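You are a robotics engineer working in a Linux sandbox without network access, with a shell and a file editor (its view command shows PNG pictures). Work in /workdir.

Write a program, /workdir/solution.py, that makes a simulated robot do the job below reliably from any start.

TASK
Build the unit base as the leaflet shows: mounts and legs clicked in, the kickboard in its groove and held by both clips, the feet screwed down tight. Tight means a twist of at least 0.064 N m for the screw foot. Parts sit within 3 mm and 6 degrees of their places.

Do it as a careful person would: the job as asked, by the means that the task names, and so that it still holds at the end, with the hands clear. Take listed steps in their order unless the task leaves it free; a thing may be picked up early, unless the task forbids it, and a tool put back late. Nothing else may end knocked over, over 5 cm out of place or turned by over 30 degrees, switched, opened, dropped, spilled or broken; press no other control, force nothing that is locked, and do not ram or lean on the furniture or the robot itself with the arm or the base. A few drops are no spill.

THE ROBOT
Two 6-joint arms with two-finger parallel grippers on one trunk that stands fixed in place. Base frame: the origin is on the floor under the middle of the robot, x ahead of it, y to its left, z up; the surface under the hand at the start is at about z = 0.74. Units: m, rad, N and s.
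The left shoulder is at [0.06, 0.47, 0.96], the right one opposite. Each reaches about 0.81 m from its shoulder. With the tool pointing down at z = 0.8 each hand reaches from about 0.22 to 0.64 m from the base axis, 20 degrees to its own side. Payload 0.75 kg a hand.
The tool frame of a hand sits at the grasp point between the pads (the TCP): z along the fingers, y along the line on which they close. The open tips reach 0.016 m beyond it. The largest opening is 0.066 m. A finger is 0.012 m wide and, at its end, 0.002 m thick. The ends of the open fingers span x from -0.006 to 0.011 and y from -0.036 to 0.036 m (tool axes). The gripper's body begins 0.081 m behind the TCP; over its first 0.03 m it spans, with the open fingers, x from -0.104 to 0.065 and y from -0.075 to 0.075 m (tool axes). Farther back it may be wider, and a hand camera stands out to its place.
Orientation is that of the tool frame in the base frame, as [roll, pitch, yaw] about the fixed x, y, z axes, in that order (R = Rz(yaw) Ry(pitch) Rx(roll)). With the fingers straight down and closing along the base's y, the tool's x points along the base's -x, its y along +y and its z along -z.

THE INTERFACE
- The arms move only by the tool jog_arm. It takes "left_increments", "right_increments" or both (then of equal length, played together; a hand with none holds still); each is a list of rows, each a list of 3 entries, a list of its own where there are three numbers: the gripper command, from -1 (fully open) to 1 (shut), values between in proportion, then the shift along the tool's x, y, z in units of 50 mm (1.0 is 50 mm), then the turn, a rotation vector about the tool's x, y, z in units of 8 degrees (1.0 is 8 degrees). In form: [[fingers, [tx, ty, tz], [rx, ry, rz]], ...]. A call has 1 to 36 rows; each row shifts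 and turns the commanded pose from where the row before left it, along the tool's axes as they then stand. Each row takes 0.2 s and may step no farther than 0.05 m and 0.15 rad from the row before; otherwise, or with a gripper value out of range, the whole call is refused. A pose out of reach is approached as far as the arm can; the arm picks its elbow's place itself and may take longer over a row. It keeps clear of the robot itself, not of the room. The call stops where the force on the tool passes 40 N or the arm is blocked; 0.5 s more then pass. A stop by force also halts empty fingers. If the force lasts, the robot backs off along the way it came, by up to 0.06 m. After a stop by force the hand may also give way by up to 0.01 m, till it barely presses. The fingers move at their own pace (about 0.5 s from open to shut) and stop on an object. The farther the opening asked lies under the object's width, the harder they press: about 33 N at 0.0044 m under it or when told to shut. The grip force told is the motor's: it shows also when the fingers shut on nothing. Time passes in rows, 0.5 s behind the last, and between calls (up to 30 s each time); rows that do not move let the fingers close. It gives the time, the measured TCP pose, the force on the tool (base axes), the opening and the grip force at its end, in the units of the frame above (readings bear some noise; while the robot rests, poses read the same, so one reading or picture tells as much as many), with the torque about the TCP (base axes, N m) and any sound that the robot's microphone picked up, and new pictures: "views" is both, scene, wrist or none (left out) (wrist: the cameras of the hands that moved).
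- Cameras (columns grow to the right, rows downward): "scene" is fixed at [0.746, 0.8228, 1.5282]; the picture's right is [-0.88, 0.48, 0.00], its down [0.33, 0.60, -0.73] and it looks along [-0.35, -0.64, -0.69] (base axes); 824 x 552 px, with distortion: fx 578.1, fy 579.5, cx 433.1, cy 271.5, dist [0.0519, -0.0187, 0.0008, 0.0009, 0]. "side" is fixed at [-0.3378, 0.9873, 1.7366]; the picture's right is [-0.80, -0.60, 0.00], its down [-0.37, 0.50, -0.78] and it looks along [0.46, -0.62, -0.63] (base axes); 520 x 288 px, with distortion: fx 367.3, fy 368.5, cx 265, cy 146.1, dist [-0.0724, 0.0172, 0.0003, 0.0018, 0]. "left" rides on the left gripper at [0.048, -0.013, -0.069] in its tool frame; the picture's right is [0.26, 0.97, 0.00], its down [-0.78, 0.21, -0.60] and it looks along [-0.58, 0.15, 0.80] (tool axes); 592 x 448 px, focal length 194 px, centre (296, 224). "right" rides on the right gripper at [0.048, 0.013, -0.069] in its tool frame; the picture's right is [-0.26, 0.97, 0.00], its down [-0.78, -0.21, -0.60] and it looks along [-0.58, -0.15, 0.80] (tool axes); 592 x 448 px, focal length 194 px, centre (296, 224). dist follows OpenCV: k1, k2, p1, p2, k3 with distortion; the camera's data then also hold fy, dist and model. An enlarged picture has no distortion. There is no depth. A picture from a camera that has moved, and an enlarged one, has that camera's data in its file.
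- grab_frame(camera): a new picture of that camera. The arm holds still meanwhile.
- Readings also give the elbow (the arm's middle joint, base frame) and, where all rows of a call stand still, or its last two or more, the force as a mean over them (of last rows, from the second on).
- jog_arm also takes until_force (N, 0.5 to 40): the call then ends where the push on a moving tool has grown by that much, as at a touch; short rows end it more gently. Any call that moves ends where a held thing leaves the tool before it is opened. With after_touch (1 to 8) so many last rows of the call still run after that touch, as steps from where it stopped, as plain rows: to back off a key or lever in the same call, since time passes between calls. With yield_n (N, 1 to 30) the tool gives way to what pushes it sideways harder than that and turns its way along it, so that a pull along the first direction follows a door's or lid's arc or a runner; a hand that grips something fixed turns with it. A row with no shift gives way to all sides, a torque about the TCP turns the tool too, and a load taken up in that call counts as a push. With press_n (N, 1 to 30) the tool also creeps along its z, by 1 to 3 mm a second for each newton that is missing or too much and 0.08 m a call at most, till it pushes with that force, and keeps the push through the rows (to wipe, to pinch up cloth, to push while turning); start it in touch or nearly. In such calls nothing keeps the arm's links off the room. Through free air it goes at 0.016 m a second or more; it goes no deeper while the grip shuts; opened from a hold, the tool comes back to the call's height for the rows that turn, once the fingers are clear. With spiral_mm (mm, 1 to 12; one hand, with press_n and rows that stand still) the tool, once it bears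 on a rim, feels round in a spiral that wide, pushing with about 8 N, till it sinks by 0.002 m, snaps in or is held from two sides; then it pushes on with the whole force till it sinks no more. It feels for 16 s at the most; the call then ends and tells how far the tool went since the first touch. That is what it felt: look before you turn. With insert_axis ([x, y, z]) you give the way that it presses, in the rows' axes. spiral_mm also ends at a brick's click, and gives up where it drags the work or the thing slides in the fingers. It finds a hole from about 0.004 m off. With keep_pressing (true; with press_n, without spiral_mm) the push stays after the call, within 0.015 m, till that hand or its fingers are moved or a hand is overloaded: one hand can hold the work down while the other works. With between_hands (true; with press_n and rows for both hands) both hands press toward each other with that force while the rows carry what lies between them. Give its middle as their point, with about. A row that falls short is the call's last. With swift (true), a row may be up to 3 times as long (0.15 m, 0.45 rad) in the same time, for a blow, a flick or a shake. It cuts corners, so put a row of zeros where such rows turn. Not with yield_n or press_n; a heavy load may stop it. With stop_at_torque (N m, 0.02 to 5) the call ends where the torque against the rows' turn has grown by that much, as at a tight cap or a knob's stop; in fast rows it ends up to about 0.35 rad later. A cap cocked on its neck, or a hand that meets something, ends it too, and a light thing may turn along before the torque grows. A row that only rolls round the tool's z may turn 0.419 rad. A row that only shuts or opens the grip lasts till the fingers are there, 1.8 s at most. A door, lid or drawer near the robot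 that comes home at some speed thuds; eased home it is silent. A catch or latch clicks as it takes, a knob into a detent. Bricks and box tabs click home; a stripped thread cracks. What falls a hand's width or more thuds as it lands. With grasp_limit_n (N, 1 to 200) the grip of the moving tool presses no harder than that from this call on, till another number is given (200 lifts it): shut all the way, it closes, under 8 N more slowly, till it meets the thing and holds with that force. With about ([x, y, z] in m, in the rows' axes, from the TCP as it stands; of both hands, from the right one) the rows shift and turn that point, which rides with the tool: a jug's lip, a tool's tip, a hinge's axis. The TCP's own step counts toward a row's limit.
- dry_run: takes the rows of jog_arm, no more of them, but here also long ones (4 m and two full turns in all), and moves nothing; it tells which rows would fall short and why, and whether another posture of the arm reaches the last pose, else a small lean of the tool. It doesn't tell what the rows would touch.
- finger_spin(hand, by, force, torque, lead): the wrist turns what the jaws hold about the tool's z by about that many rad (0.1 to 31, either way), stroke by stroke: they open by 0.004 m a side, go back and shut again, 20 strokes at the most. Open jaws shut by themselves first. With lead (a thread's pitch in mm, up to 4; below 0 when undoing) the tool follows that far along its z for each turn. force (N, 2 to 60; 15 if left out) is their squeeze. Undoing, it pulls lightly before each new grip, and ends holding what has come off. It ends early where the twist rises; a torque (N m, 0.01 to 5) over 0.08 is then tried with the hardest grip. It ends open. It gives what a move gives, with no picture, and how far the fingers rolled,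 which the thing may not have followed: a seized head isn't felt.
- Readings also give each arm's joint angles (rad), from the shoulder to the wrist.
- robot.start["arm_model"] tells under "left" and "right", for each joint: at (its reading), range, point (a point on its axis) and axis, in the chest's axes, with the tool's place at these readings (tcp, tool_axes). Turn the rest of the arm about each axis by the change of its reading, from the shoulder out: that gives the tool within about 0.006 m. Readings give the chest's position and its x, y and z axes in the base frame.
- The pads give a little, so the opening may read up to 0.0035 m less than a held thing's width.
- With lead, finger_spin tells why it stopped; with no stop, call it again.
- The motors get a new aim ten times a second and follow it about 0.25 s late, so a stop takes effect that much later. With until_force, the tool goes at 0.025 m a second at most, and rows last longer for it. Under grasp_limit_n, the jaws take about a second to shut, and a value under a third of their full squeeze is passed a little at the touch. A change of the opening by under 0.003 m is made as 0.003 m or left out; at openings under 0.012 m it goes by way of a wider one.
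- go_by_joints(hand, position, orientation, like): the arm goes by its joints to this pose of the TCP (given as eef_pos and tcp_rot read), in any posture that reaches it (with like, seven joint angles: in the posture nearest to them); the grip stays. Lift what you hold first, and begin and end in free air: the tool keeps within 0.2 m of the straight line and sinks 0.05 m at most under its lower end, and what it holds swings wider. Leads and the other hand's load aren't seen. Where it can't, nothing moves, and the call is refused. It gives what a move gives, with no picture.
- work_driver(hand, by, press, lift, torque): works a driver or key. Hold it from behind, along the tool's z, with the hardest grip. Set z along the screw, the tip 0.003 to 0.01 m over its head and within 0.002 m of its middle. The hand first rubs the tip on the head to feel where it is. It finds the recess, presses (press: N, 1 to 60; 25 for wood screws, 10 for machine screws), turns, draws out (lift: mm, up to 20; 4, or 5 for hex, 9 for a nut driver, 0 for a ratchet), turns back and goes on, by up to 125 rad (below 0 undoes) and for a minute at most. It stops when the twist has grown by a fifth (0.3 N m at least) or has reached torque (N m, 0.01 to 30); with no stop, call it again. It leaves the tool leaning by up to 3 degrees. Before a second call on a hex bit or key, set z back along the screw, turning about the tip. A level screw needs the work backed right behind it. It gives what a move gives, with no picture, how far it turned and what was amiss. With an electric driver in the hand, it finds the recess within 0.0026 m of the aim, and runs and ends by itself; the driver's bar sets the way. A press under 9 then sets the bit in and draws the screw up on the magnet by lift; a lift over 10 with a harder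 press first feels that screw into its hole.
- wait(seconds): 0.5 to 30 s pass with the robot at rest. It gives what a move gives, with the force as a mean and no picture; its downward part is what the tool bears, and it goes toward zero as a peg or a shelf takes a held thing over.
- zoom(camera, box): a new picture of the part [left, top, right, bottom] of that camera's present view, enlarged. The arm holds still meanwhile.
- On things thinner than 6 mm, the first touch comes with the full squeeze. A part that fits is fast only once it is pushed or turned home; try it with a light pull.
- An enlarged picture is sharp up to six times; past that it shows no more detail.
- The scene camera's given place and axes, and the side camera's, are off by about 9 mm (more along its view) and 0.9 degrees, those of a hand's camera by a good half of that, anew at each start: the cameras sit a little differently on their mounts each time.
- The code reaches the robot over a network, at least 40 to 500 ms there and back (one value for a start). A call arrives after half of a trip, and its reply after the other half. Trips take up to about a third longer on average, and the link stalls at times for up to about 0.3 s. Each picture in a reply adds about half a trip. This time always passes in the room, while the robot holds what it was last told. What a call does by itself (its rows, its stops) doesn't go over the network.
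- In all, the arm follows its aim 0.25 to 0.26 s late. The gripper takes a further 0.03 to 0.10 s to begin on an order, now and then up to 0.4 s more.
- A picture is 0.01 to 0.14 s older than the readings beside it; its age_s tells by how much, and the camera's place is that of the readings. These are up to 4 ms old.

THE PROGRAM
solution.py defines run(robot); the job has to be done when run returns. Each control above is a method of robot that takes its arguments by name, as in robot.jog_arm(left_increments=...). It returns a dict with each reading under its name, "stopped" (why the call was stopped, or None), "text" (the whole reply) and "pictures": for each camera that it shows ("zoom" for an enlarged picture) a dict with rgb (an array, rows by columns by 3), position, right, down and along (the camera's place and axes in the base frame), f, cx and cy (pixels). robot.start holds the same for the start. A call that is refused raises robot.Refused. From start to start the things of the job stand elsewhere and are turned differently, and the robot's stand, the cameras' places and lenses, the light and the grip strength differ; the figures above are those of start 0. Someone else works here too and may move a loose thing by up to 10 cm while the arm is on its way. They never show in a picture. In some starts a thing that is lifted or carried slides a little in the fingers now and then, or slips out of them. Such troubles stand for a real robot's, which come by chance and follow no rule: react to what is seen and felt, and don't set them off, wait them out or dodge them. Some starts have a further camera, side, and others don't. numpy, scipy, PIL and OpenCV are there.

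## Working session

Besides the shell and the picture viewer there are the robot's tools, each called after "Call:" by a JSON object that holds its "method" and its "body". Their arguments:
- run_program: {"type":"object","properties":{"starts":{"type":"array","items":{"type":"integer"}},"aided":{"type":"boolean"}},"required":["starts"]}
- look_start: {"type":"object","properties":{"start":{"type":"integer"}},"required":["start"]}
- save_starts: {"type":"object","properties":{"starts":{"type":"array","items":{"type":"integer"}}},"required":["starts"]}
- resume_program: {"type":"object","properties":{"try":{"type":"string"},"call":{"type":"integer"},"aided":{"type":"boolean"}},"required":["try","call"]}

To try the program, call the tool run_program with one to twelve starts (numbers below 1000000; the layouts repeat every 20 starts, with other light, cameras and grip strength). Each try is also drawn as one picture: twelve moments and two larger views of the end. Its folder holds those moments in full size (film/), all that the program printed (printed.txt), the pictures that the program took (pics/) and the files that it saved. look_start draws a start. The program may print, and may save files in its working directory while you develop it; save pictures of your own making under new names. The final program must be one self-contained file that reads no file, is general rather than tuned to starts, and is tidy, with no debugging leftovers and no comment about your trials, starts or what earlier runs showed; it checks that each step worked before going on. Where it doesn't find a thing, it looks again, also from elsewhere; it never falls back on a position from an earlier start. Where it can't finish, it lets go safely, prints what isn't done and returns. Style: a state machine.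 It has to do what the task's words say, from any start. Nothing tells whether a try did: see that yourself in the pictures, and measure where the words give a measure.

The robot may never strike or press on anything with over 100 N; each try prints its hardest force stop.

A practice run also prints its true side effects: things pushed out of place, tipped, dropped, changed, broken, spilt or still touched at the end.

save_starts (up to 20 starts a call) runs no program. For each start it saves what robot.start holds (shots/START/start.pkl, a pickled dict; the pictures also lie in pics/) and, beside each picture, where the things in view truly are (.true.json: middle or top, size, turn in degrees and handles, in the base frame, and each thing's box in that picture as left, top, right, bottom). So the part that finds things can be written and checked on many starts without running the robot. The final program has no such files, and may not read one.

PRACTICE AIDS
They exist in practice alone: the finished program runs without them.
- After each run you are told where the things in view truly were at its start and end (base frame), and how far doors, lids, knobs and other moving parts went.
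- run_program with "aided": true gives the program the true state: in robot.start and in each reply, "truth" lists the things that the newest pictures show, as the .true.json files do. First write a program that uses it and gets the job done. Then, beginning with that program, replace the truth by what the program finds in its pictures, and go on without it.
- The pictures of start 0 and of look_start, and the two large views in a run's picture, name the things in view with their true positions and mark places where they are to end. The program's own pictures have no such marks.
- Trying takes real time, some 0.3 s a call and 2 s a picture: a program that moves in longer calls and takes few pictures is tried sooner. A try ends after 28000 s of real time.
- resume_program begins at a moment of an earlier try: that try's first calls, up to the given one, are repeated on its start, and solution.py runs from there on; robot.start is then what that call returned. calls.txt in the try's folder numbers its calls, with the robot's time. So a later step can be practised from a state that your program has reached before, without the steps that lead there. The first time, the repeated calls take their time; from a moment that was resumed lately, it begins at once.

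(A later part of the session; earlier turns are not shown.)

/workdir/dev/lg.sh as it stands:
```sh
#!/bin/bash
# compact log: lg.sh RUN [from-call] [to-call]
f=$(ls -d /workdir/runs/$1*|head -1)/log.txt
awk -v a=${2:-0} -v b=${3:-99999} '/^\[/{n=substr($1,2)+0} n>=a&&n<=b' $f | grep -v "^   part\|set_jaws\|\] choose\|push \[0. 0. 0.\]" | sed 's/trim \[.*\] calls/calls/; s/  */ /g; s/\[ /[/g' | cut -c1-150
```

```bash
cd /workdir; dev/lg.sh 027
```

```text
[486 t854 r0 c0] carry right leg at [368. -127. 740.] tilt 2 lean 2/0 w 0.032 -> seat[100. -68. 4.]
 fit f0491_01_carry_floor 210 1.00 d [0.4 1.2 0.1] [0.1 -0. -0.1]
 fit f0492_02_carry_leg 118 0.98 d [-0.5 -0.6 0.7] [-0.1 2. 0.1]
[492 t860 r7 c0] insert 
 settle [0.58 -0.06 -1.15] calls 5
 height 16.5 xy [-0.8 0. ] F [-1. 1.4 3.6]
 height 16.3 xy [-0.9 0.1] F [-1.7 -0.1 12.6]
 height 16.3 xy [-0.9 0.1] F [-1.7 -0.1 12.6]
 settle [0.02 0.01 -0.56] calls 2
 height 16.8 xy [-0.3 0.6] F [0. 1.6 4.8]
 height 9.3 xy [-0.7 0.1] F [-1.2 0.9 3. ]
 height 1.3 xy [-0.5 -0. ] F [-0.9 2.3 1.9]
 height 1.3 xy [-0.5 -0. ] F [-0.9 2.3 1.9]
[505 t882 r35 c1] press 
 push [-0. -0. -12.] p [296.59 27.17 830.11] F [-1.8 -4.6 10.9] calls 1
 * 507 ['heard: snap'] None
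 push [-0. -0. -17.] p [296.37 27.3 829.17] F [-1. -1.6 17.7] calls 1
[507 t885 r38 c1] release 
[511 t890 r43 c1] check 
 fit f0517_03_check_floor 221 1.00 d [-0.3 0.3 0.4] [0.1 0. -0. ]
 fit f0517_04_check_leg 148 1.00 d [-0.3 -0.1 -0.1] [0. 0. 0.5]
[517 t899 r52 c2] examine right leg at [627. -104. 758.] tilt 89 lean 29/60 w 0.032 -> seat[100. 90. 5.]
 fit f0527_05_examine_leg 382 0.96 d [0.3 0. -0.6] [0.1 -0.1 1.7]
 fit f0527_06_examine_leg 299 0.76 d [-0.4 0.1 0.6] [-0.1 -0.1 -2.4]
[527 t916 r65 c3] pick right leg at [627. -104. 759.] tilt 90 lean 30/60 w 0.032 -> seat[100. 90. 4.]
 fit f0534_07_pick_leg 174 0.95 d [-0. -0. -0.1] [0.1 0.1 -0. ]
 settle [-0.26 0.68 1.03] calls 3
[541 t944 r85 c4] carry right leg at [627. -104. 759.] tilt 90 lean 30/60 w 0.032 -> seat[100. 90. 4.]
 fit f0546_08_carry_floor 164 0.99 d [-0. 0.4 -0.2] [-0.2 -0. 0.1]
 fit f0547_09_carry_leg 122 0.92 d [-0.3 -0.9 0.4] [-0.6 1.1 0.3]
[547 t955 r99 c4] insert 
 settle [-0.68 -0.18 -1.9 ] calls 6
 height 18.2 xy [-1.2 -0.1] F [-6.3 -4.5 4.5]
 height 18.2 xy [-1.2 -0.1] F [-6.3 -4.5 4.5]
 settle [-1.7 -0.97 -0.47] calls 6
 height 18.6 xy [-1.3 0.4] F [-6.1 -4.7 4. ]
 height 18.6 xy [-1.3 0.4] F [-6.1 -4.7 4. ]
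[563 t984 r130 c4] carry right leg at [627. -104. 759.] tilt 90 lean 30/59 w 0.032 -> seat[100. 90. 4.]
 fit f0568_10_carry_floor 166 0.98 d [-0. 0.1 -0.4] [-0.2 -0. -0. ]
 fit f0569_11_carry_leg 127 0.95 d [-0. -0.1 0.1] [-0.1 -0.1 0.1]
[569 t989 r139 c5] insert 
 settle [0.15 0.63 0.55] calls 6
 height 20.2 xy [-0.8 2.8] F [-5.2 -3.8 2.6]
 height 20.2 xy [-0.8 2.8] F [-5.2 -3.8 2.6]
 settle [0.4 -0.03 1.07] calls 1
 height 18.4 xy [-1.3 -0.1] F [-9.1 -6.5 4.6]
 height 18.4 xy [-1.3 -0.1] F [-9.1 -6.5 4.6]
[580 t1009 r165 c5] carry right leg at [627. -104. 759.] tilt 90 lean 30/59 w 0.032 -> seat[100. 90. 4.]
 fit f0585_12_carry_floor 166 0.98 d [-0.1 0.1 -0.4] [-0.2 -0. -0. ]
 fit f0586_13_carry_leg 126 0.93 d [-0. -0.2 -0. ] [0.3 -0. 0.1]
[586 t1015 r173 c5] insert 
 settle [0.37 0.64 1.02] calls 6
 height 18.9 xy [-0.5 0.4] F [-5.7 -2.5 3. ]
 height 18.9 xy [-0.5 0.4] F [-5.7 -2.5 3. ]
 settle [-0.42 -0.79 -0.64] calls 6
 height 19.2 xy [-1.2 1.1] F [-5.8 -3.6 1.5]
 height 19.2 xy [-1.2 1.1] F [-5.8 -3.6 1.5]
[602 t1043 r208 c6] carry right leg at [627. -104. 759.] tilt 90 lean 30/59 w 0.032 -> seat[100. 90. 4.]
 fit f0607_14_carry_floor 165 0.99 d [-0. -0.1 -0.3] [-0.2 -0. -0. ]
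 fit f0608_15_carry_leg 128 0.95 d [-0. 0.1 0.1] [-0.3 -0. 0.1]
[608 t1049 r216 c6] insert 
 settle [-0.49 0.14 0.25] calls 5
 height 18.5 xy [-0.3 0.2] F [-6.4 -4.1 3. ]
 height 18.5 xy [-0.3 0.2] F [-6.4 -4.1 3. ]
 settle [0.31 -0.22 -0.48] calls 3
 height 18.0 xy [0.2 -0.5] F [-7.3 -4.8 3.4]
 height 18.0 xy [0.2 -0.5] F [-7.3 -4.8 3.4]
!! insert: the leg does not go in
[620 t1071 r245 c6] recover 
[623 t1080 r256 c7] find_floor 
 fit f0626_16_find_floor_floor 326 1.00 d [0.7 -1.7 0.1] [0.1 0.2 0. ]
 floor [364.4 126.7 758. ] -90.0
[626 t1088 r265 c7] carry right leg at [627. -104. 759.] tilt 90 lean 30/59 w 0.032 -> seat[100. 90. 4.]
 fit f0631_17_carry_floor 164 0.99 d [-0.1 1.6 -0.3] [-0.1 -0. -0. ]
 fit f0632_18_carry_leg 117 0.87 d [0. 0.2 0.3] [-0.6 -0. 0. ]
[632 t1104 r284 c7] insert 
 settle [-1.94 -0.2 -0.76] calls 6
 height 20.4 xy [0.2 2.6] F [-5.9 -3. 4.6]
 height 20.4 xy [0.2 2.6] F [-5.9 -3. 4.6]
 settle [0.14 0.37 0.17] calls 1
 height 19.3 xy [0.3 0.5] F [-4.9 -2.4 2.8]
 height 19.3 xy [0.3 0.5] F [-4.9 -2.4 2.8]
!! insert: the leg does not go in
[643 t1122 r308 c8] recover 
[646 t1132 r319 c8] find_floor 
 fit f0649_19_find_floor_floor 151 1.00 d [-0.4 -1.7 -0.7] [0.1 0.1 0. ]
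 floor [364.3 127.2 758. ] -90.0
[649 t1138 r326 c8] carry right leg at [627. -104. 759.] tilt 90 lean 31/58 w 0.032 -> station tilt 0[90. 10. 0.]
 fit f0654_20_carry_floor 98 1.00 d [0. 1. 0.1] [0. -0.1 -0. ]
 fit f0655_21_carry_leg 133 0.88 d [0.1 0.3 0. ] [-0.7 0. -0. ]
[655 t1153 r344 c9] set_down 
 settle [-0.42 0.85 0.99] calls 3
 height 0.1 xy [-0.9 0.3] F [-7. -5.4 4.2]
[659 t1161 r351 c9] release 
[663 t1165 r354 c9] examine right leg at [376. 37. 758.] tilt 0 lean 20/20 w 0.032 -> seat[100. 90. 4.]
 fit f0672_22_examine_leg 324 0.95 d [-1.4 0.9 0.1] [0.1 -0. -2.6]
 fit f0672_23_examine_leg 266 0.78 d [1.3 1. -0.1] [-0.1 -0. 12.5]
[672 t1178 r362 c10] pick left leg at [378. 37. 758.] tilt 0 lean 0/0 w 0.032 -> seat[-100. -68. 4.]
 fit f0678_24_pick_leg 155 0.99 d [1.1 0.2 -0.6] [-0.1 0. 0.1]
 settle [-0.71 -0.32 0.79] calls 2
[684 t1204 r376 c10] carry left leg at [377. 37. 758.] tilt 0 lean 0/0 w 0.032 -> seat[-100. -68. 4.]
 fit f0689_25_carry_floor 236 0.99 d [0.2 -1. -0.5] [0. 0. -0.]
 fit f0690_26_carry_leg 121 1.00 d [-0.1 -0. 1. ] [0.2 -0.6 -0.1]
[690 t1211 r382 c11] insert 
 settle [-0.25 0.13 0.3 ] calls 2
 height 15.4 xy [-0.4 0.1] F [0. -1.4 2. ]
 height 8.5 xy [-0.3 0.1] F [0.6 -1.5 2.5]
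 height 1.6 xy [-0.4 0.2] F [-1.5 0.9 6.2]
 height 1.6 xy [-0.4 0.2] F [-1.5 0.9 6.2]
[695 t1219 r389 c11] press 
 push [-0. -0. -12.] p [296.43 227.77 831.06] F [2.6 -2.1 12.7] calls 1
 push [-0. -0. -17.] p [296.42 227.92 830.97] F [2.3 -3.1 13.9] calls 1
 push [-0. -0. -22.] p [296.42 227.92 830.88] F [2.4 -1.9 18.7] calls 1
 * 699 ['heard: snap'] None
 push [-0. -0. -26.] p [296.47 227.45 829.86] F [4.6 -5.5 20.1] calls 1
[699 t1224 r394 c11] release 
[703 t1229 r397 c11] check 
 fit f0708_27_check_floor 303 1.00 d [-0.7 -0.4 -0.5] [0. 0. -0.]
 fit f0708_28_check_leg 98 0.98 d [0.3 0.3 -0.2] [0.1 0. -1.1]
[708 t1234 r401 c12] examine left leg at [236. -145. 758.] tilt 89 lean 14/15 w 0.036 -> station tilt 90[-0. 8. 18.]
 fit f0715_29_examine_leg 367 0.93 d [-0.5 -1.2 -0.2] [-0.1 0. 10.2]
 fit f0715_30_examine_leg 292 0.74 d [0.5 -1.4 0.2] [0.2 0. 0.7]
[715 t1246 r409 c13] pick left leg at [237. -145. 757.] tilt 89 lean 14/15 w 0.036 -> station tilt 90[-0. 7. 18.]
 fit f0721_31_pick_leg 193 0.97 d [0.1 -0.2 0.4] [0.2 0. -0. ]
 settle [0.46 0.44 -0.2 ] calls 4
[729 t1267 r424 c13] carry left leg at [237. -145. 757.] tilt 90 lean 15/15 w 0.036 -> station tilt 90[-0. 7. 18.]
 fit f0734_32_carry_floor 58 0.98 d [0.5 0.6 -0.8] [-0. -0. -0.]
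 fit f0735_33_carry_leg 154 0.97 d [0.3 1.3 0.1] [-0.5 0.1 -0. ]
[735 t1277 r436 c14] set_down 
 settle [-0.12 -0.13 1.6 ] calls 2
 height 1.4 xy [0.9 1.3] F [-4.6 2.9 6.1]
[738 t1282 r441 c14] release 
[742 t1287 r446 c14] examine left leg at [372. 128. 775.] tilt 90 lean 32/60 w 0.032 -> seat[-100. 90. 4.]
 fit f0751_34_examine_leg 386 0.91 d [-0.2 0.9 -0.3] [-0.8 0.1 0.7]
 fit f0751_35_examine_leg 312 0.74 d [0.2 0.3 0.2] [0.8 0.1 -0.6]
[751 t1299 r457 c16] pick left leg at [371. 128. 775.] tilt 89 lean 40/50 w 0.036 -> seat[-100. 90. 5.]
 fit f0757_36_pick_leg 179 0.96 d [-0.3 0.1 0.2] [-0. -0.1 -0. ]
 settle [-0.44 -0.24 -0.44] calls 2
[763 t1320 r474 c16] carry left leg at [372. 127. 775.] tilt 89 lean 40/50 w 0.036 -> seat[-100. 90. 5.]
 fit f0768_37_carry_floor 60 1.00 d [0.7 -0.1 -0.7] [-0. -0. 0.1]
 fit f0769_38_carry_leg 142 0.95 d [0.3 0.6 -0.2] [-0. -0. 0.]
[769 t1331 r487 c16] insert 
 settle [-0.14 -0.05 0.15] calls 2
 height 14.0 xy [-1.7 -0.6] F [-4.2 4.5 3.2]
 height 6.9 xy [-1.3 -0.1] F [-8.1 7.8 1.5]
 height 1.6 xy [-1.2 0. ] F [-9.2 8.9 5.6]
 height 1.6 xy [-1.2 0. ] F [-9.2 8.9 5.6]
[774 t1339 r499 c16] press 
 push [-0. -0. -12.] p [454.38 227.34 805.31] F [-1.2 2. 13.6] calls 1
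 push [-0. -0. -17.] p [454.21 227.55 805.11] F [1.4 -0.8 18.1] calls 1
 * 777 ['heard: snap'] None
 push [-0. -0. -22.] p [454.48 227.64 804.25] F [3.3 -3.4 22.6] calls 1
[777 t1342 r504 c16] release 
[781 t1348 r509 c17] check 
 fit f0787_39_check_floor 168 1.00 d [0. -0.1 -0.7] [-0. -0. -0.1]
 fit f0787_40_check_leg 105 0.98 d [-0.7 -0. -0.1] [0.1 -0.1 -1.2]
!! choose: there is no way to take a leg to its seat
[787 t1354 r515 c18] recover 
done 7/15 troubles 3 calls 787 t 1354 real 515 cpu 18
```

```bash
cd /workdir && ls && wc -l src/*.py
```

```text
__pycache__
build.py
dev
ex.py
ex2.py
kin.py
lay.py
mont.py
old
pics
plot.py
prog.py
runs
shots
sil.py
solution.py
src
st
start0
tst.py
v
vis.py
  102 src/a_head.py
  113 src/b_parts.py
  254 src/c_arm.py
  122 src/d_space.py
  369 src/e_view.py
  200 src/f_find.py
  201 src/g_plan.py
  163 src/h_robot.py
  460 src/k_builder.py
 1984 total
```

```bash
cd /workdir && cat src/a_head.py src/b_parts.py src/c_arm.py
```

```text
"""Builds the unit base: mounts, legs, kickboard, clips and feet, in the leaflet's order.

The program is a state machine (class Builder). It calibrates both arms on the floor board,
finds the parts with the hand cameras, and brings each part to its seat, by way of the board
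where one grasp cannot do it. Poses are 4 x 4 matrices in the base frame; units are m, rad, N.
"""
import itertools
from dataclasses import dataclass, field

import cv2
import numpy as np
from numpy.linalg import inv, norm
from scipy import ndimage
from scipy.linalg import block_diag
from scipy.optimize import least_squares
from scipy.spatial import ConvexHull
from scipy.spatial.transform import Rotation


class Trouble(Exception):
    """A step did not work out; the robot has to let go and look again."""


# ---------------------------------------------------------------------------------- geometry

X, Y, Z = np.eye(3)


def at(x=0.0, y=0.0, z=0.0):
    """A translation, or an array of them."""
    p = np.stack(np.broadcast_arrays(x, y, z), -1)
    pose = np.zeros(p.shape[:-1] + (4, 4)) + np.eye(4)
    pose[..., :3, 3] = p
    return pose


def about(axis, angle):
    """A turn about a coordinate axis, or an array of them."""
    pose = np.zeros(np.shape(angle) + (4, 4)) + np.eye(4)
    i, j = (axis + 1) % 3, (axis + 2) % 3
    pose[..., i, i] = pose[..., j, j] = np.cos(angle)
    pose[..., j, i] = np.sin(angle)
    pose[..., i, j] = -np.sin(angle)
    return pose


def rx(angle):
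    return about(0, angle)


def ry(angle):
    return about(1, angle)


def rz(angle):
    return about(2, angle)


def pose_of(step):
    """The pose for a shift and a rotation vector."""
    pose = at(*step[:3])
    pose[:3, :3] = Rotation.from_rotvec(step[3:6]).as_matrix()
    return pose


def step_of(pose):
    """The shift and the rotation vector of a pose, or of each in a row of poses."""
    return np.concatenate([pose[..., :3, 3], Rotation.from_matrix(pose[..., :3, :3]).as_rotvec()], -1)


def place(pose, points):
    """Points (n x 3) carried by a pose or by an array of poses."""
    return np.asarray(points) @ pose[..., :3, :3].swapaxes(-1, -2) + pose[..., None, :3, 3]


def spot(pose, point=(0.0, 0.0, 0.0)):
    """One point carried by a pose or by an array of poses."""
    return place(pose, [point])[..., 0, :]


def unit(v):
    return v / np.maximum(norm(v, axis=-1, keepdims=True), 1e-12)


def yaw_of(pose):
    return np.arctan2(pose[1, 0], pose[0, 0])


def tilt_of(pose):
    return np.arccos(np.clip(pose[..., 2, 2], -1, 1))


def straight(start, end, stride):
    """Poses on the straight way between two poses, without the first."""
    step = step_of(inv(start) @ end)
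    count = int(max(norm(step[:3]), 0.2 * norm(step[3:])) / stride) + 1
    return np.array([start @ pose_of(step * k / count) for k in range(1, count + 1)])


def lattice(*axes):
    """All combinations of the values along each axis, one in each row."""
    return np.array(list(itertools.product(*axes)), float)


# ------------------------------------------------------------------------------------- parts

TABLE = 0.74
FLOOR_HALF = np.array([0.15, 0.14])
FLOOR_THICKNESS = 0.018
GROOVE = (-0.1208, -0.1033)
HOLES = lattice((-0.1, 0.1), (-0.068, 0.09))
HOLE_RADIUS = 0.0075
PAD = np.array([0.003, 0.0, 0.006])


def lathe(*rings):
    """Corners of a convex turned shape, from (radius, height) pairs in mm."""
    angle = np.arange(48) * np.pi / 24
    return np.concatenate([np.c_[r * np.cos(angle), r * np.sin(angle), np.full(48, z)]
                           for r, z in rings]) / 1000


def block(xs, ys, zs):
    """Corners of a box, from its limits in mm."""
    return lattice(xs, ys, zs) / 1000


@dataclass(eq=False)
class Kind:
    """A kind of part. Its frame lies at the end that goes down, with z along its axis."""
    name: str
    colour: str
    pieces: list        # convex pieces that make up its shape
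    tilts: tuple        # the tilts (degrees) at which it can rest on a level top
    holds: list         # height, width and steepest lean (degrees) of each place to grip it
    entry: float        # how far it goes down from the rim of its seat
    play: float         # how far off the middle of its seat it still goes in
    snaps: bool = False
    round: bool = True

    def __post_init__(self):
        self.corners = np.concatenate(self.pieces)
        self.caught = min(0.55 * self.entry, 0.006)
        self.middle = np.array([0.0, 0.0, self.corners[:, 2].max() / 2])
        self.flip = at(*self.middle) @ ry(np.pi) @ at(*-self.middle)

    def resting(self, tilt, yaw):
        """The pose in which it rests on the plane z = 0, with its middle over the origin."""
        pose = rz(yaw) @ rx(np.radians(tilt)) @ at(*-self.middle)
        return at(z=-place(pose, self.corners)[:, 2].min()) @ pose


RAILS = [block((x - 13, x + 13), (8, 16), (45, 82)) for x in (-100, 100)]
KICKBOARD_STAND = block((-65, 65), (-31, 31), (-5, 27))
FLOOR_BLOCK = block((-150, 150), (-140, 140), (-18, 0))
HOLDER = block((-76, 76), (-76, 76), (0, 17))
MOUNT = Kind('mount', 'black', [lathe((7, 0), (7, 10)), lathe((28, 10.5), (28, 14), (27, 15)),
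                                lathe((20.5, 15), (20.5, 35))],
             (0, 27, 109, 180), [(0.028, 0.041, 60)], 0.0105, 0.0005, snaps=True)
LEG = Kind('leg', 'black', [lathe((15, 0), (16, 1), (16, 20)), lathe((18, 20), (18, 52)),
                            lathe((16, 52), (16, 84), (15, 85))],
           (0, 90), [(0.069, 0.032, 90), (0.042, 0.036, 130)], 0.020, 0.001, snaps=True)
KICKBOARD = Kind('kickboard', 'green',
                 [block((x, x + 30), (-8, 8), (0, 88)) for x in range(-150, 150, 30)],
                 (0, 90), [(0.068, 0.016, 40)], 0.005, 0.004, round=False)
CLIP = Kind('clip', 'orange', [lathe((20.5, 0), (20.5, 16)), block((-3, 3), (-33, -19), (0, 16)),
                               block((-8.7, 8.7), (-35, -32), (0, 16))],
            (0,), [(0.013, 0.041, 40)], 0.033, 0.001, round=False)
FOOT = Kind('foot', 'grey', [lathe((9, 0), (10.3, 2), (10.3, 20)), lathe((24.8, 20), (24.8, 36))],
            (0, 52, 90, 180), [(0.030, 0.0495, 130)], 0.0085, 0.001)
KINDS = (MOUNT, LEG, KICKBOARD, CLIP, FOOT)
FOOT_TIGHT = 0.0695
FOOT_PITCH = 0.004


@dataclass(eq=False)
class Part:
    """A loose part and where it was last seen."""
    kind: Kind
    pose: np.ndarray
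    failures: int = 0


@dataclass(eq=False)
class Seat:
    """A place for a part, in the frame of the floor board's upper face."""
    kind: Kind
    local: np.ndarray
    seen: np.ndarray = None  # where its part was last seen to sit
    filled: bool = False
    snapped: bool = False
    done: bool = False
    checks: int = 0


def make_seats():
    """All seats, in the order of the leaflet's steps."""
    return ([Seat(MOUNT, at(x, y, -0.0105)) for x, y in HOLES]
            + [Seat(LEG, at(x, y, 0.0045)) for x, y in HOLES]
            + [Seat(KICKBOARD, at(0.0, np.mean(GROOVE), -0.005))]
            + [Seat(CLIP, at(x, y, 0.0565)) for x, y in HOLES if y < 0]
            + [Seat(FOOT, at(x, y, 0.081)) for x, y in HOLES])


def aim_clips(seats, kickboard):
    """Turns the clips' seats so that their tabs point at the rails of the seated kickboard."""
    for seat in (seat for seat in seats if seat.kind is CLIP):
        hole = spot(seat.local)
        way = spot(kickboard, (hole[0], 0.0105, 0.06)) - hole
        seat.local = at(*hole) @ rz(np.arctan2(way[0], -way[1]))


def solids_of(kind, pose):
    """The convex solids that a part takes up."""
    return [place(pose, piece) for piece in kind.pieces + (RAILS if kind is KICKBOARD else [])]


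# -------------------------------------------------------------------------------------- arms

UPPER_ARM, BEND = np.hypot(0.3, 0.05955), np.arctan2(0.05955, 0.3)
FOREARM, HAND = 0.3, 0.1997
FULL_OPENING, JAW_ROOM = 0.066, 0.014
JOINT_LOW = np.array([-2.0, -0.9, 0.50, -2.0, 0.28, -2.9])
JOINT_HIGH = np.array([2.0, 1.19, 2.75, 2.0, 2.08, 2.9])
STIFFNESS = np.array([100.0, 300.0, 300.0, 50.0, 100.0, 50.0])
RUN_UP = np.array([0.02, 0.035, 0.028, 0.02, 0.02, 0.02])


def camera_of(picture):
    """The pose of a picture's camera, as the joints' readings give it."""
    axes = np.transpose([picture[name] for name in ('right', 'down', 'along')])
    return pose_of(np.r_[picture['position'], Rotation.from_matrix(axes).as_rotvec()])


class Arm:
    """One soft arm. Its commands make up for sag, joint friction and the force it exerts."""

    def __init__(self, robot, side):
        self.robot, self.side = robot, side
        self.sign = 1 if side == 'left' else -1
        self.shoulder = np.array([0.06, 0.47 * self.sign, 0.96])
        self.reply = robot.start
        self.pose = self._read_pose()
        self.offsets, self.stand = np.zeros(6), np.eye(4)
        self.eye = self.nominal_eye = inv(self.pose) @ camera_of(robot.start['pictures'][side])
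        self.wood, self.white = np.zeros(3), 0.0
        self.sag = np.array([0.0, -0.015, -0.007, 0.0, 0.0, 0.0])
        self.slack = np.array([0.005, 0.012, 0.007, 0.003, 0.003, 0.004])
        self.bearing, self.trim = np.zeros(6), np.zeros(6)
        self.force = np.zeros(3)
        self.opening = FULL_OPENING
        self.load, self.sight = [], None
        self.sounds = []
        self.command, self.goal, self.anchored = self.pose, self.joints(), False

    # Kinematics

    def adopt(self, errors):
        """Takes on errors of the joint readings, of the camera's mount and of the arm's stand."""
        self.offsets, self.eye = errors[:6], self.nominal_eye @ pose_of(errors[6:12])
        self.stand = at(*self.shoulder) @ pose_of(errors[12:]) @ at(*-self.shoulder)

    def elbow(self, q):
        return (at(*self.shoulder) @ rz(q[..., 0]) @ ry(q[..., 1] + BEND) @ at(z=UPPER_ARM)
                @ ry(q[..., 2] - BEND - np.pi / 2))

    def forward(self, q):
        return (self.elbow(q) @ at(FOREARM) @ rx(q[..., 3]) @ ry(q[..., 4]) @ rx(q[..., 5])
                @ at(HAND) @ ry(np.pi / 2))

    def jacobian(self, q):
        tool = self.forward(q)
        steps = [step_of(inv(tool) @ moved) for moved in self.forward(q + 1e-5 * np.eye(6))]
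        return np.kron(np.eye(2), tool[:3, :3]) @ np.transpose(steps) / 1e-5

    def tool_at(self, q):
        """Where the tool truly is when the joints read q."""
        return self.stand @ self.forward(q + self.offsets)

    def joints_for(self, tool):
        """The joint readings that bring the tool to a pose, or to each of many."""
        tool = inv(self.stand) @ tool
        wrist = tool[..., :3, 3] - HAND * tool[..., :3, 2] - self.shoulder
        out, up = norm(wrist[..., :2], axis=-1), wrist[..., 2]
        span = np.hypot(out, up)
        cosine = (UPPER_ARM ** 2 + span ** 2 - FOREARM ** 2) / (2 * UPPER_ARM * span)
        raised = np.arctan2(out, up) - np.arccos(np.clip(cosine, -1, 1))
        pitch = np.arctan2(UPPER_ARM * np.cos(raised) - up, out - UPPER_ARM * np.sin(raised))
        heading = np.arctan2(wrist[..., 1], wrist[..., 0])
        rest = ry(-pitch) @ rz(-heading) @ tool @ ry(-np.pi / 2)
        return np.stack([heading, raised - BEND, pitch + np.pi / 2 - raised + BEND,
                         np.arctan2(rest[..., 1, 0], -rest[..., 2, 0]),
                         np.arccos(np.clip(rest[..., 0, 0], -1, 1)),
                         np.arctan2(rest[..., 0, 1], rest[..., 0, 2])], -1) - self.offsets

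    @staticmethod
    def strain(q):
        """A cost for postures near full stretch or a straight wrist; infinite out of range."""
        cost = (6 * np.maximum(0.9 - q[..., 2], 0) ** 2 + 6 * np.maximum(0.6 - q[..., 4], 0) ** 2
                + 0.1 * q[..., 3] ** 2 + 0.02 * q[..., 5] ** 2)
        return np.where(((q >= JOINT_LOW) & (q <= JOINT_HIGH)).all(-1), cost, np.inf)

    def facing(self, point, lean=0.0, sway=0.0, roll=0.0):
        """A tool pose at a point: fingers down, then leaning outward, sideways, and rolled."""
        heading = np.arctan2(*(point - self.shoulder)[1::-1])
        return at(*point) @ rz(heading) @ ry(np.pi - lean) @ rx(sway) @ rz(roll)

    # Readings

    def read(self, name):
        return np.array(self.reply[f'{self.side}_{name}'])

    def _read_pose(self):
        turn = Rotation.from_euler('xyz', self.read('tcp_rot')).as_rotvec()
        return pose_of(np.r_[self.read('eef_pos'), turn])

    def joints(self):
        """The joint readings, refined by the finer reading of the tool's pose."""
        q = np.delete(self.read('joint angles'), 2)
        q[[0, 3, 5]] *= -self.sign
        tool = self.forward(q)
        miss = np.kron(np.eye(2), tool[:3, :3]) @ step_of(inv(tool) @ self.pose)
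        weight = np.diag([1, 1, 1, 0.3, 0.3, 0.3])
        slope = weight @ self.jacobian(q)
        return q + np.linalg.solve(slope.T @ slope + 0.01 * np.eye(6), slope.T @ weight @ miss)

    def tool(self):
        return self.tool_at(self.joints())

    def holds(self, width):
        return abs(self.read('width') + 0.001 - width) < 0.0035

    def has_heard(self, sound):
        return any(sound in line for line in self.sounds)

    # Commands

    def _take(self, reply):
        self.reply = reply
        self.pose = self._read_pose()
        self.sounds += [line for line in reply['text'].splitlines() if line.startswith('heard')]
        if reply['stopped']:
            self.command, self.goal = self.pose, self.joints()
            self.force, self.anchored = np.zeros(3), False
            raise Trouble(f'{self.side} arm: {reply["stopped"]}')

    def _play(self, commands, **options):
        """Sends joint commands, one row each, or more where the step is long."""
        grip, rows = 1 - 2 * self.opening / FULL_OPENING, []
        for target in self.forward(np.array(commands)):
            for pose in straight(self.command, target, 0.029):
                step = step_of(inv(self.command) @ pose)
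                rows.append([grip, (step[:3] / 0.05).tolist(), (np.degrees(step[3:]) / 8).tolist()])
                self.command = pose
        for first in range(0, len(rows), 36):
            self._take(self.robot.jog_arm(**{f'{self.side}_increments': rows[first:first + 36]},
                                          **options))

    def _torque(self, q, force):
        slope = self.jacobian(q + self.offsets)
        lever = self.tool_at(q)[:3, :3] @ PAD
        return slope.T @ np.r_[force, np.cross(lever, force)]

    def _aim(self, q):
        """The command under which the joints come to rest at q."""
        give = self._torque(q, self.force) / STIFFNESS if self.force.any() else 0.0
        return q + self.sag + self.trim + self.slack * self.bearing + give

    def anchor(self):
        """Makes the commanded pose known again; the hand has to be in free air."""
        if not self.anchored:
            self.goal, self.bearing = self.joints(), np.zeros(6)
            self.command = self.forward(self._aim(self.goal))
            turn = Rotation.from_matrix(self.command[:3, :3]).as_euler('xyz')
            try:
                self._take(self.robot.go_by_joints(
                    hand=self.side, position=spot(self.command).tolist(), orientation=turn.tolist(),
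                    like=self.read('joint angles').tolist()))
                self.anchored = True
            except self.robot.Refused:
                self.command = self.pose

    def follow(self, path):
        """Moves along joint positions, taking up the slack of each joint that turns back."""
        commands = []
        for q in path:
            before = self.bearing
            self.bearing = np.clip(before + (q - self.goal) / 0.001, -1, 1)
            if abs(self.bearing - before).max() > 0.9:
                commands.append(self._aim(self.goal) - 0.15 * self.slack * self.bearing)
            commands.append(self._aim(q))
            self.goal = q
        self._play(commands)

    def within_range(self, path):
        if ((path < JOINT_LOW - 0.13) | (path > JOINT_HIGH + 0.1)).any():
            raise Trouble(f'{self.side} arm: out of reach')
        return path

    def miss(self, tool, point=PAD):
        """How far a point that rides with the tool is from where a tool pose would put it."""
        return spot(tool, point) - spot(self.tool(), point)

    def slide(self, tool, stride=0.005):
        """Moves the tool straight to a pose."""
        way = straight(self.tool_at(self.goal), tool, stride)
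        self.follow(self.within_range(self.joints_for(way)))

    def reach(self, tool, tolerance, tries=3, point=PAD):
        """Slides to a pose and corrects what the joints then lag; tells how far off it stays."""
        self.slide(tool)
        for _ in range(tries):
            if not tolerance < norm(self.miss(tool, point)) < 0.02:
                break
            lag = self.goal - self.joints()
            self.bearing = np.clip(self.bearing + np.clip(lag / 0.003, -1, 1), -1, 1)
            self.trim = self.trim + 0.6 * lag
            self.rest()
        return norm(self.miss(tool, point))

    def settle(self, tool, point, tolerance):
        """Comes down to a pose with a run-up in each joint, till a point is right."""
        self.goal, below = self.within_range(self.joints_for(at(z=[0, -0.008]) @ tool))
        self.bearing = np.where(below >= self.goal, 1.0, -1.0)
        run_up = self.bearing * RUN_UP + below - self.goal
        for gain in (0.9, 0.7, 0.5, 0.5, 0.4, 0.0):
            self._play([self._aim(self.goal) - k * run_up for k in (1.2, 1, 0.5, 0.25, 0.1, 0)])
            miss = norm(self.miss(tool, point) * [1, 1, 0.3])
            if not tolerance < miss < 0.02:
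                break
            self.trim = self.trim + gain * (self.goal - self.joints())
        if miss > 0.004:
            self.anchored = False
            raise Trouble(f'{self.side} arm: does not come to its aim')

    def push(self, force):
        """Exerts a force from where the tool now is; a force of zero lets it relax."""
        self.goal, self.force = self.joints(), np.array(force, float)
        self.bearing = np.tanh(self._torque(self.goal, self.force) / STIFFNESS / 0.002)
        self._play([self._aim(self.goal)] * 3)

    def rest(self):
        self._play([self._aim(self.goal)])

    def set_jaws(self, opening, limit=200):
        self.opening = opening
        self._play([self._aim(self.goal)], grasp_limit_n=limit)
        self.rest()

    def let_go(self):
        """Unloads the arm, so that it does not spring away, and opens the jaws."""
        self.push(np.zeros(3))
        self.set_jaws(min(self.read('width') + JAW_ROOM + 0.004, FULL_OPENING))

    def roll(self, angle):
        """Turns the last joint alone, to an angle."""
        self.follow(np.linspace(self.goal, np.r_[self.goal[:5], angle], 40)[1:]
                    if abs(angle - self.goal[5]) > 0.5 else [np.r_[self.goal[:5], angle]])

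    def measure_play(self):
        """Swings all joints a little to find their sag and the slack that friction leaves."""
        way, lags = np.array([1, 1, -1, 1, 1, 1]), []
        for start, end in ((0, 0.04), (0.04, 0)) * 3:
            commands = [self.goal + self.sag + k * way for k in np.linspace(start, end, 6)[1:]]
            self._play(commands)
            lags.append(commands[-1] - self.joints())
        forth, back = np.mean(lags[2::2], 0), np.mean(lags[1::2], 0)
        self.slack = np.clip((forth - back) / 2 * way, 0.002, 0.02)
        self.sag, self.bearing = (forth + back) / 2, -way
```

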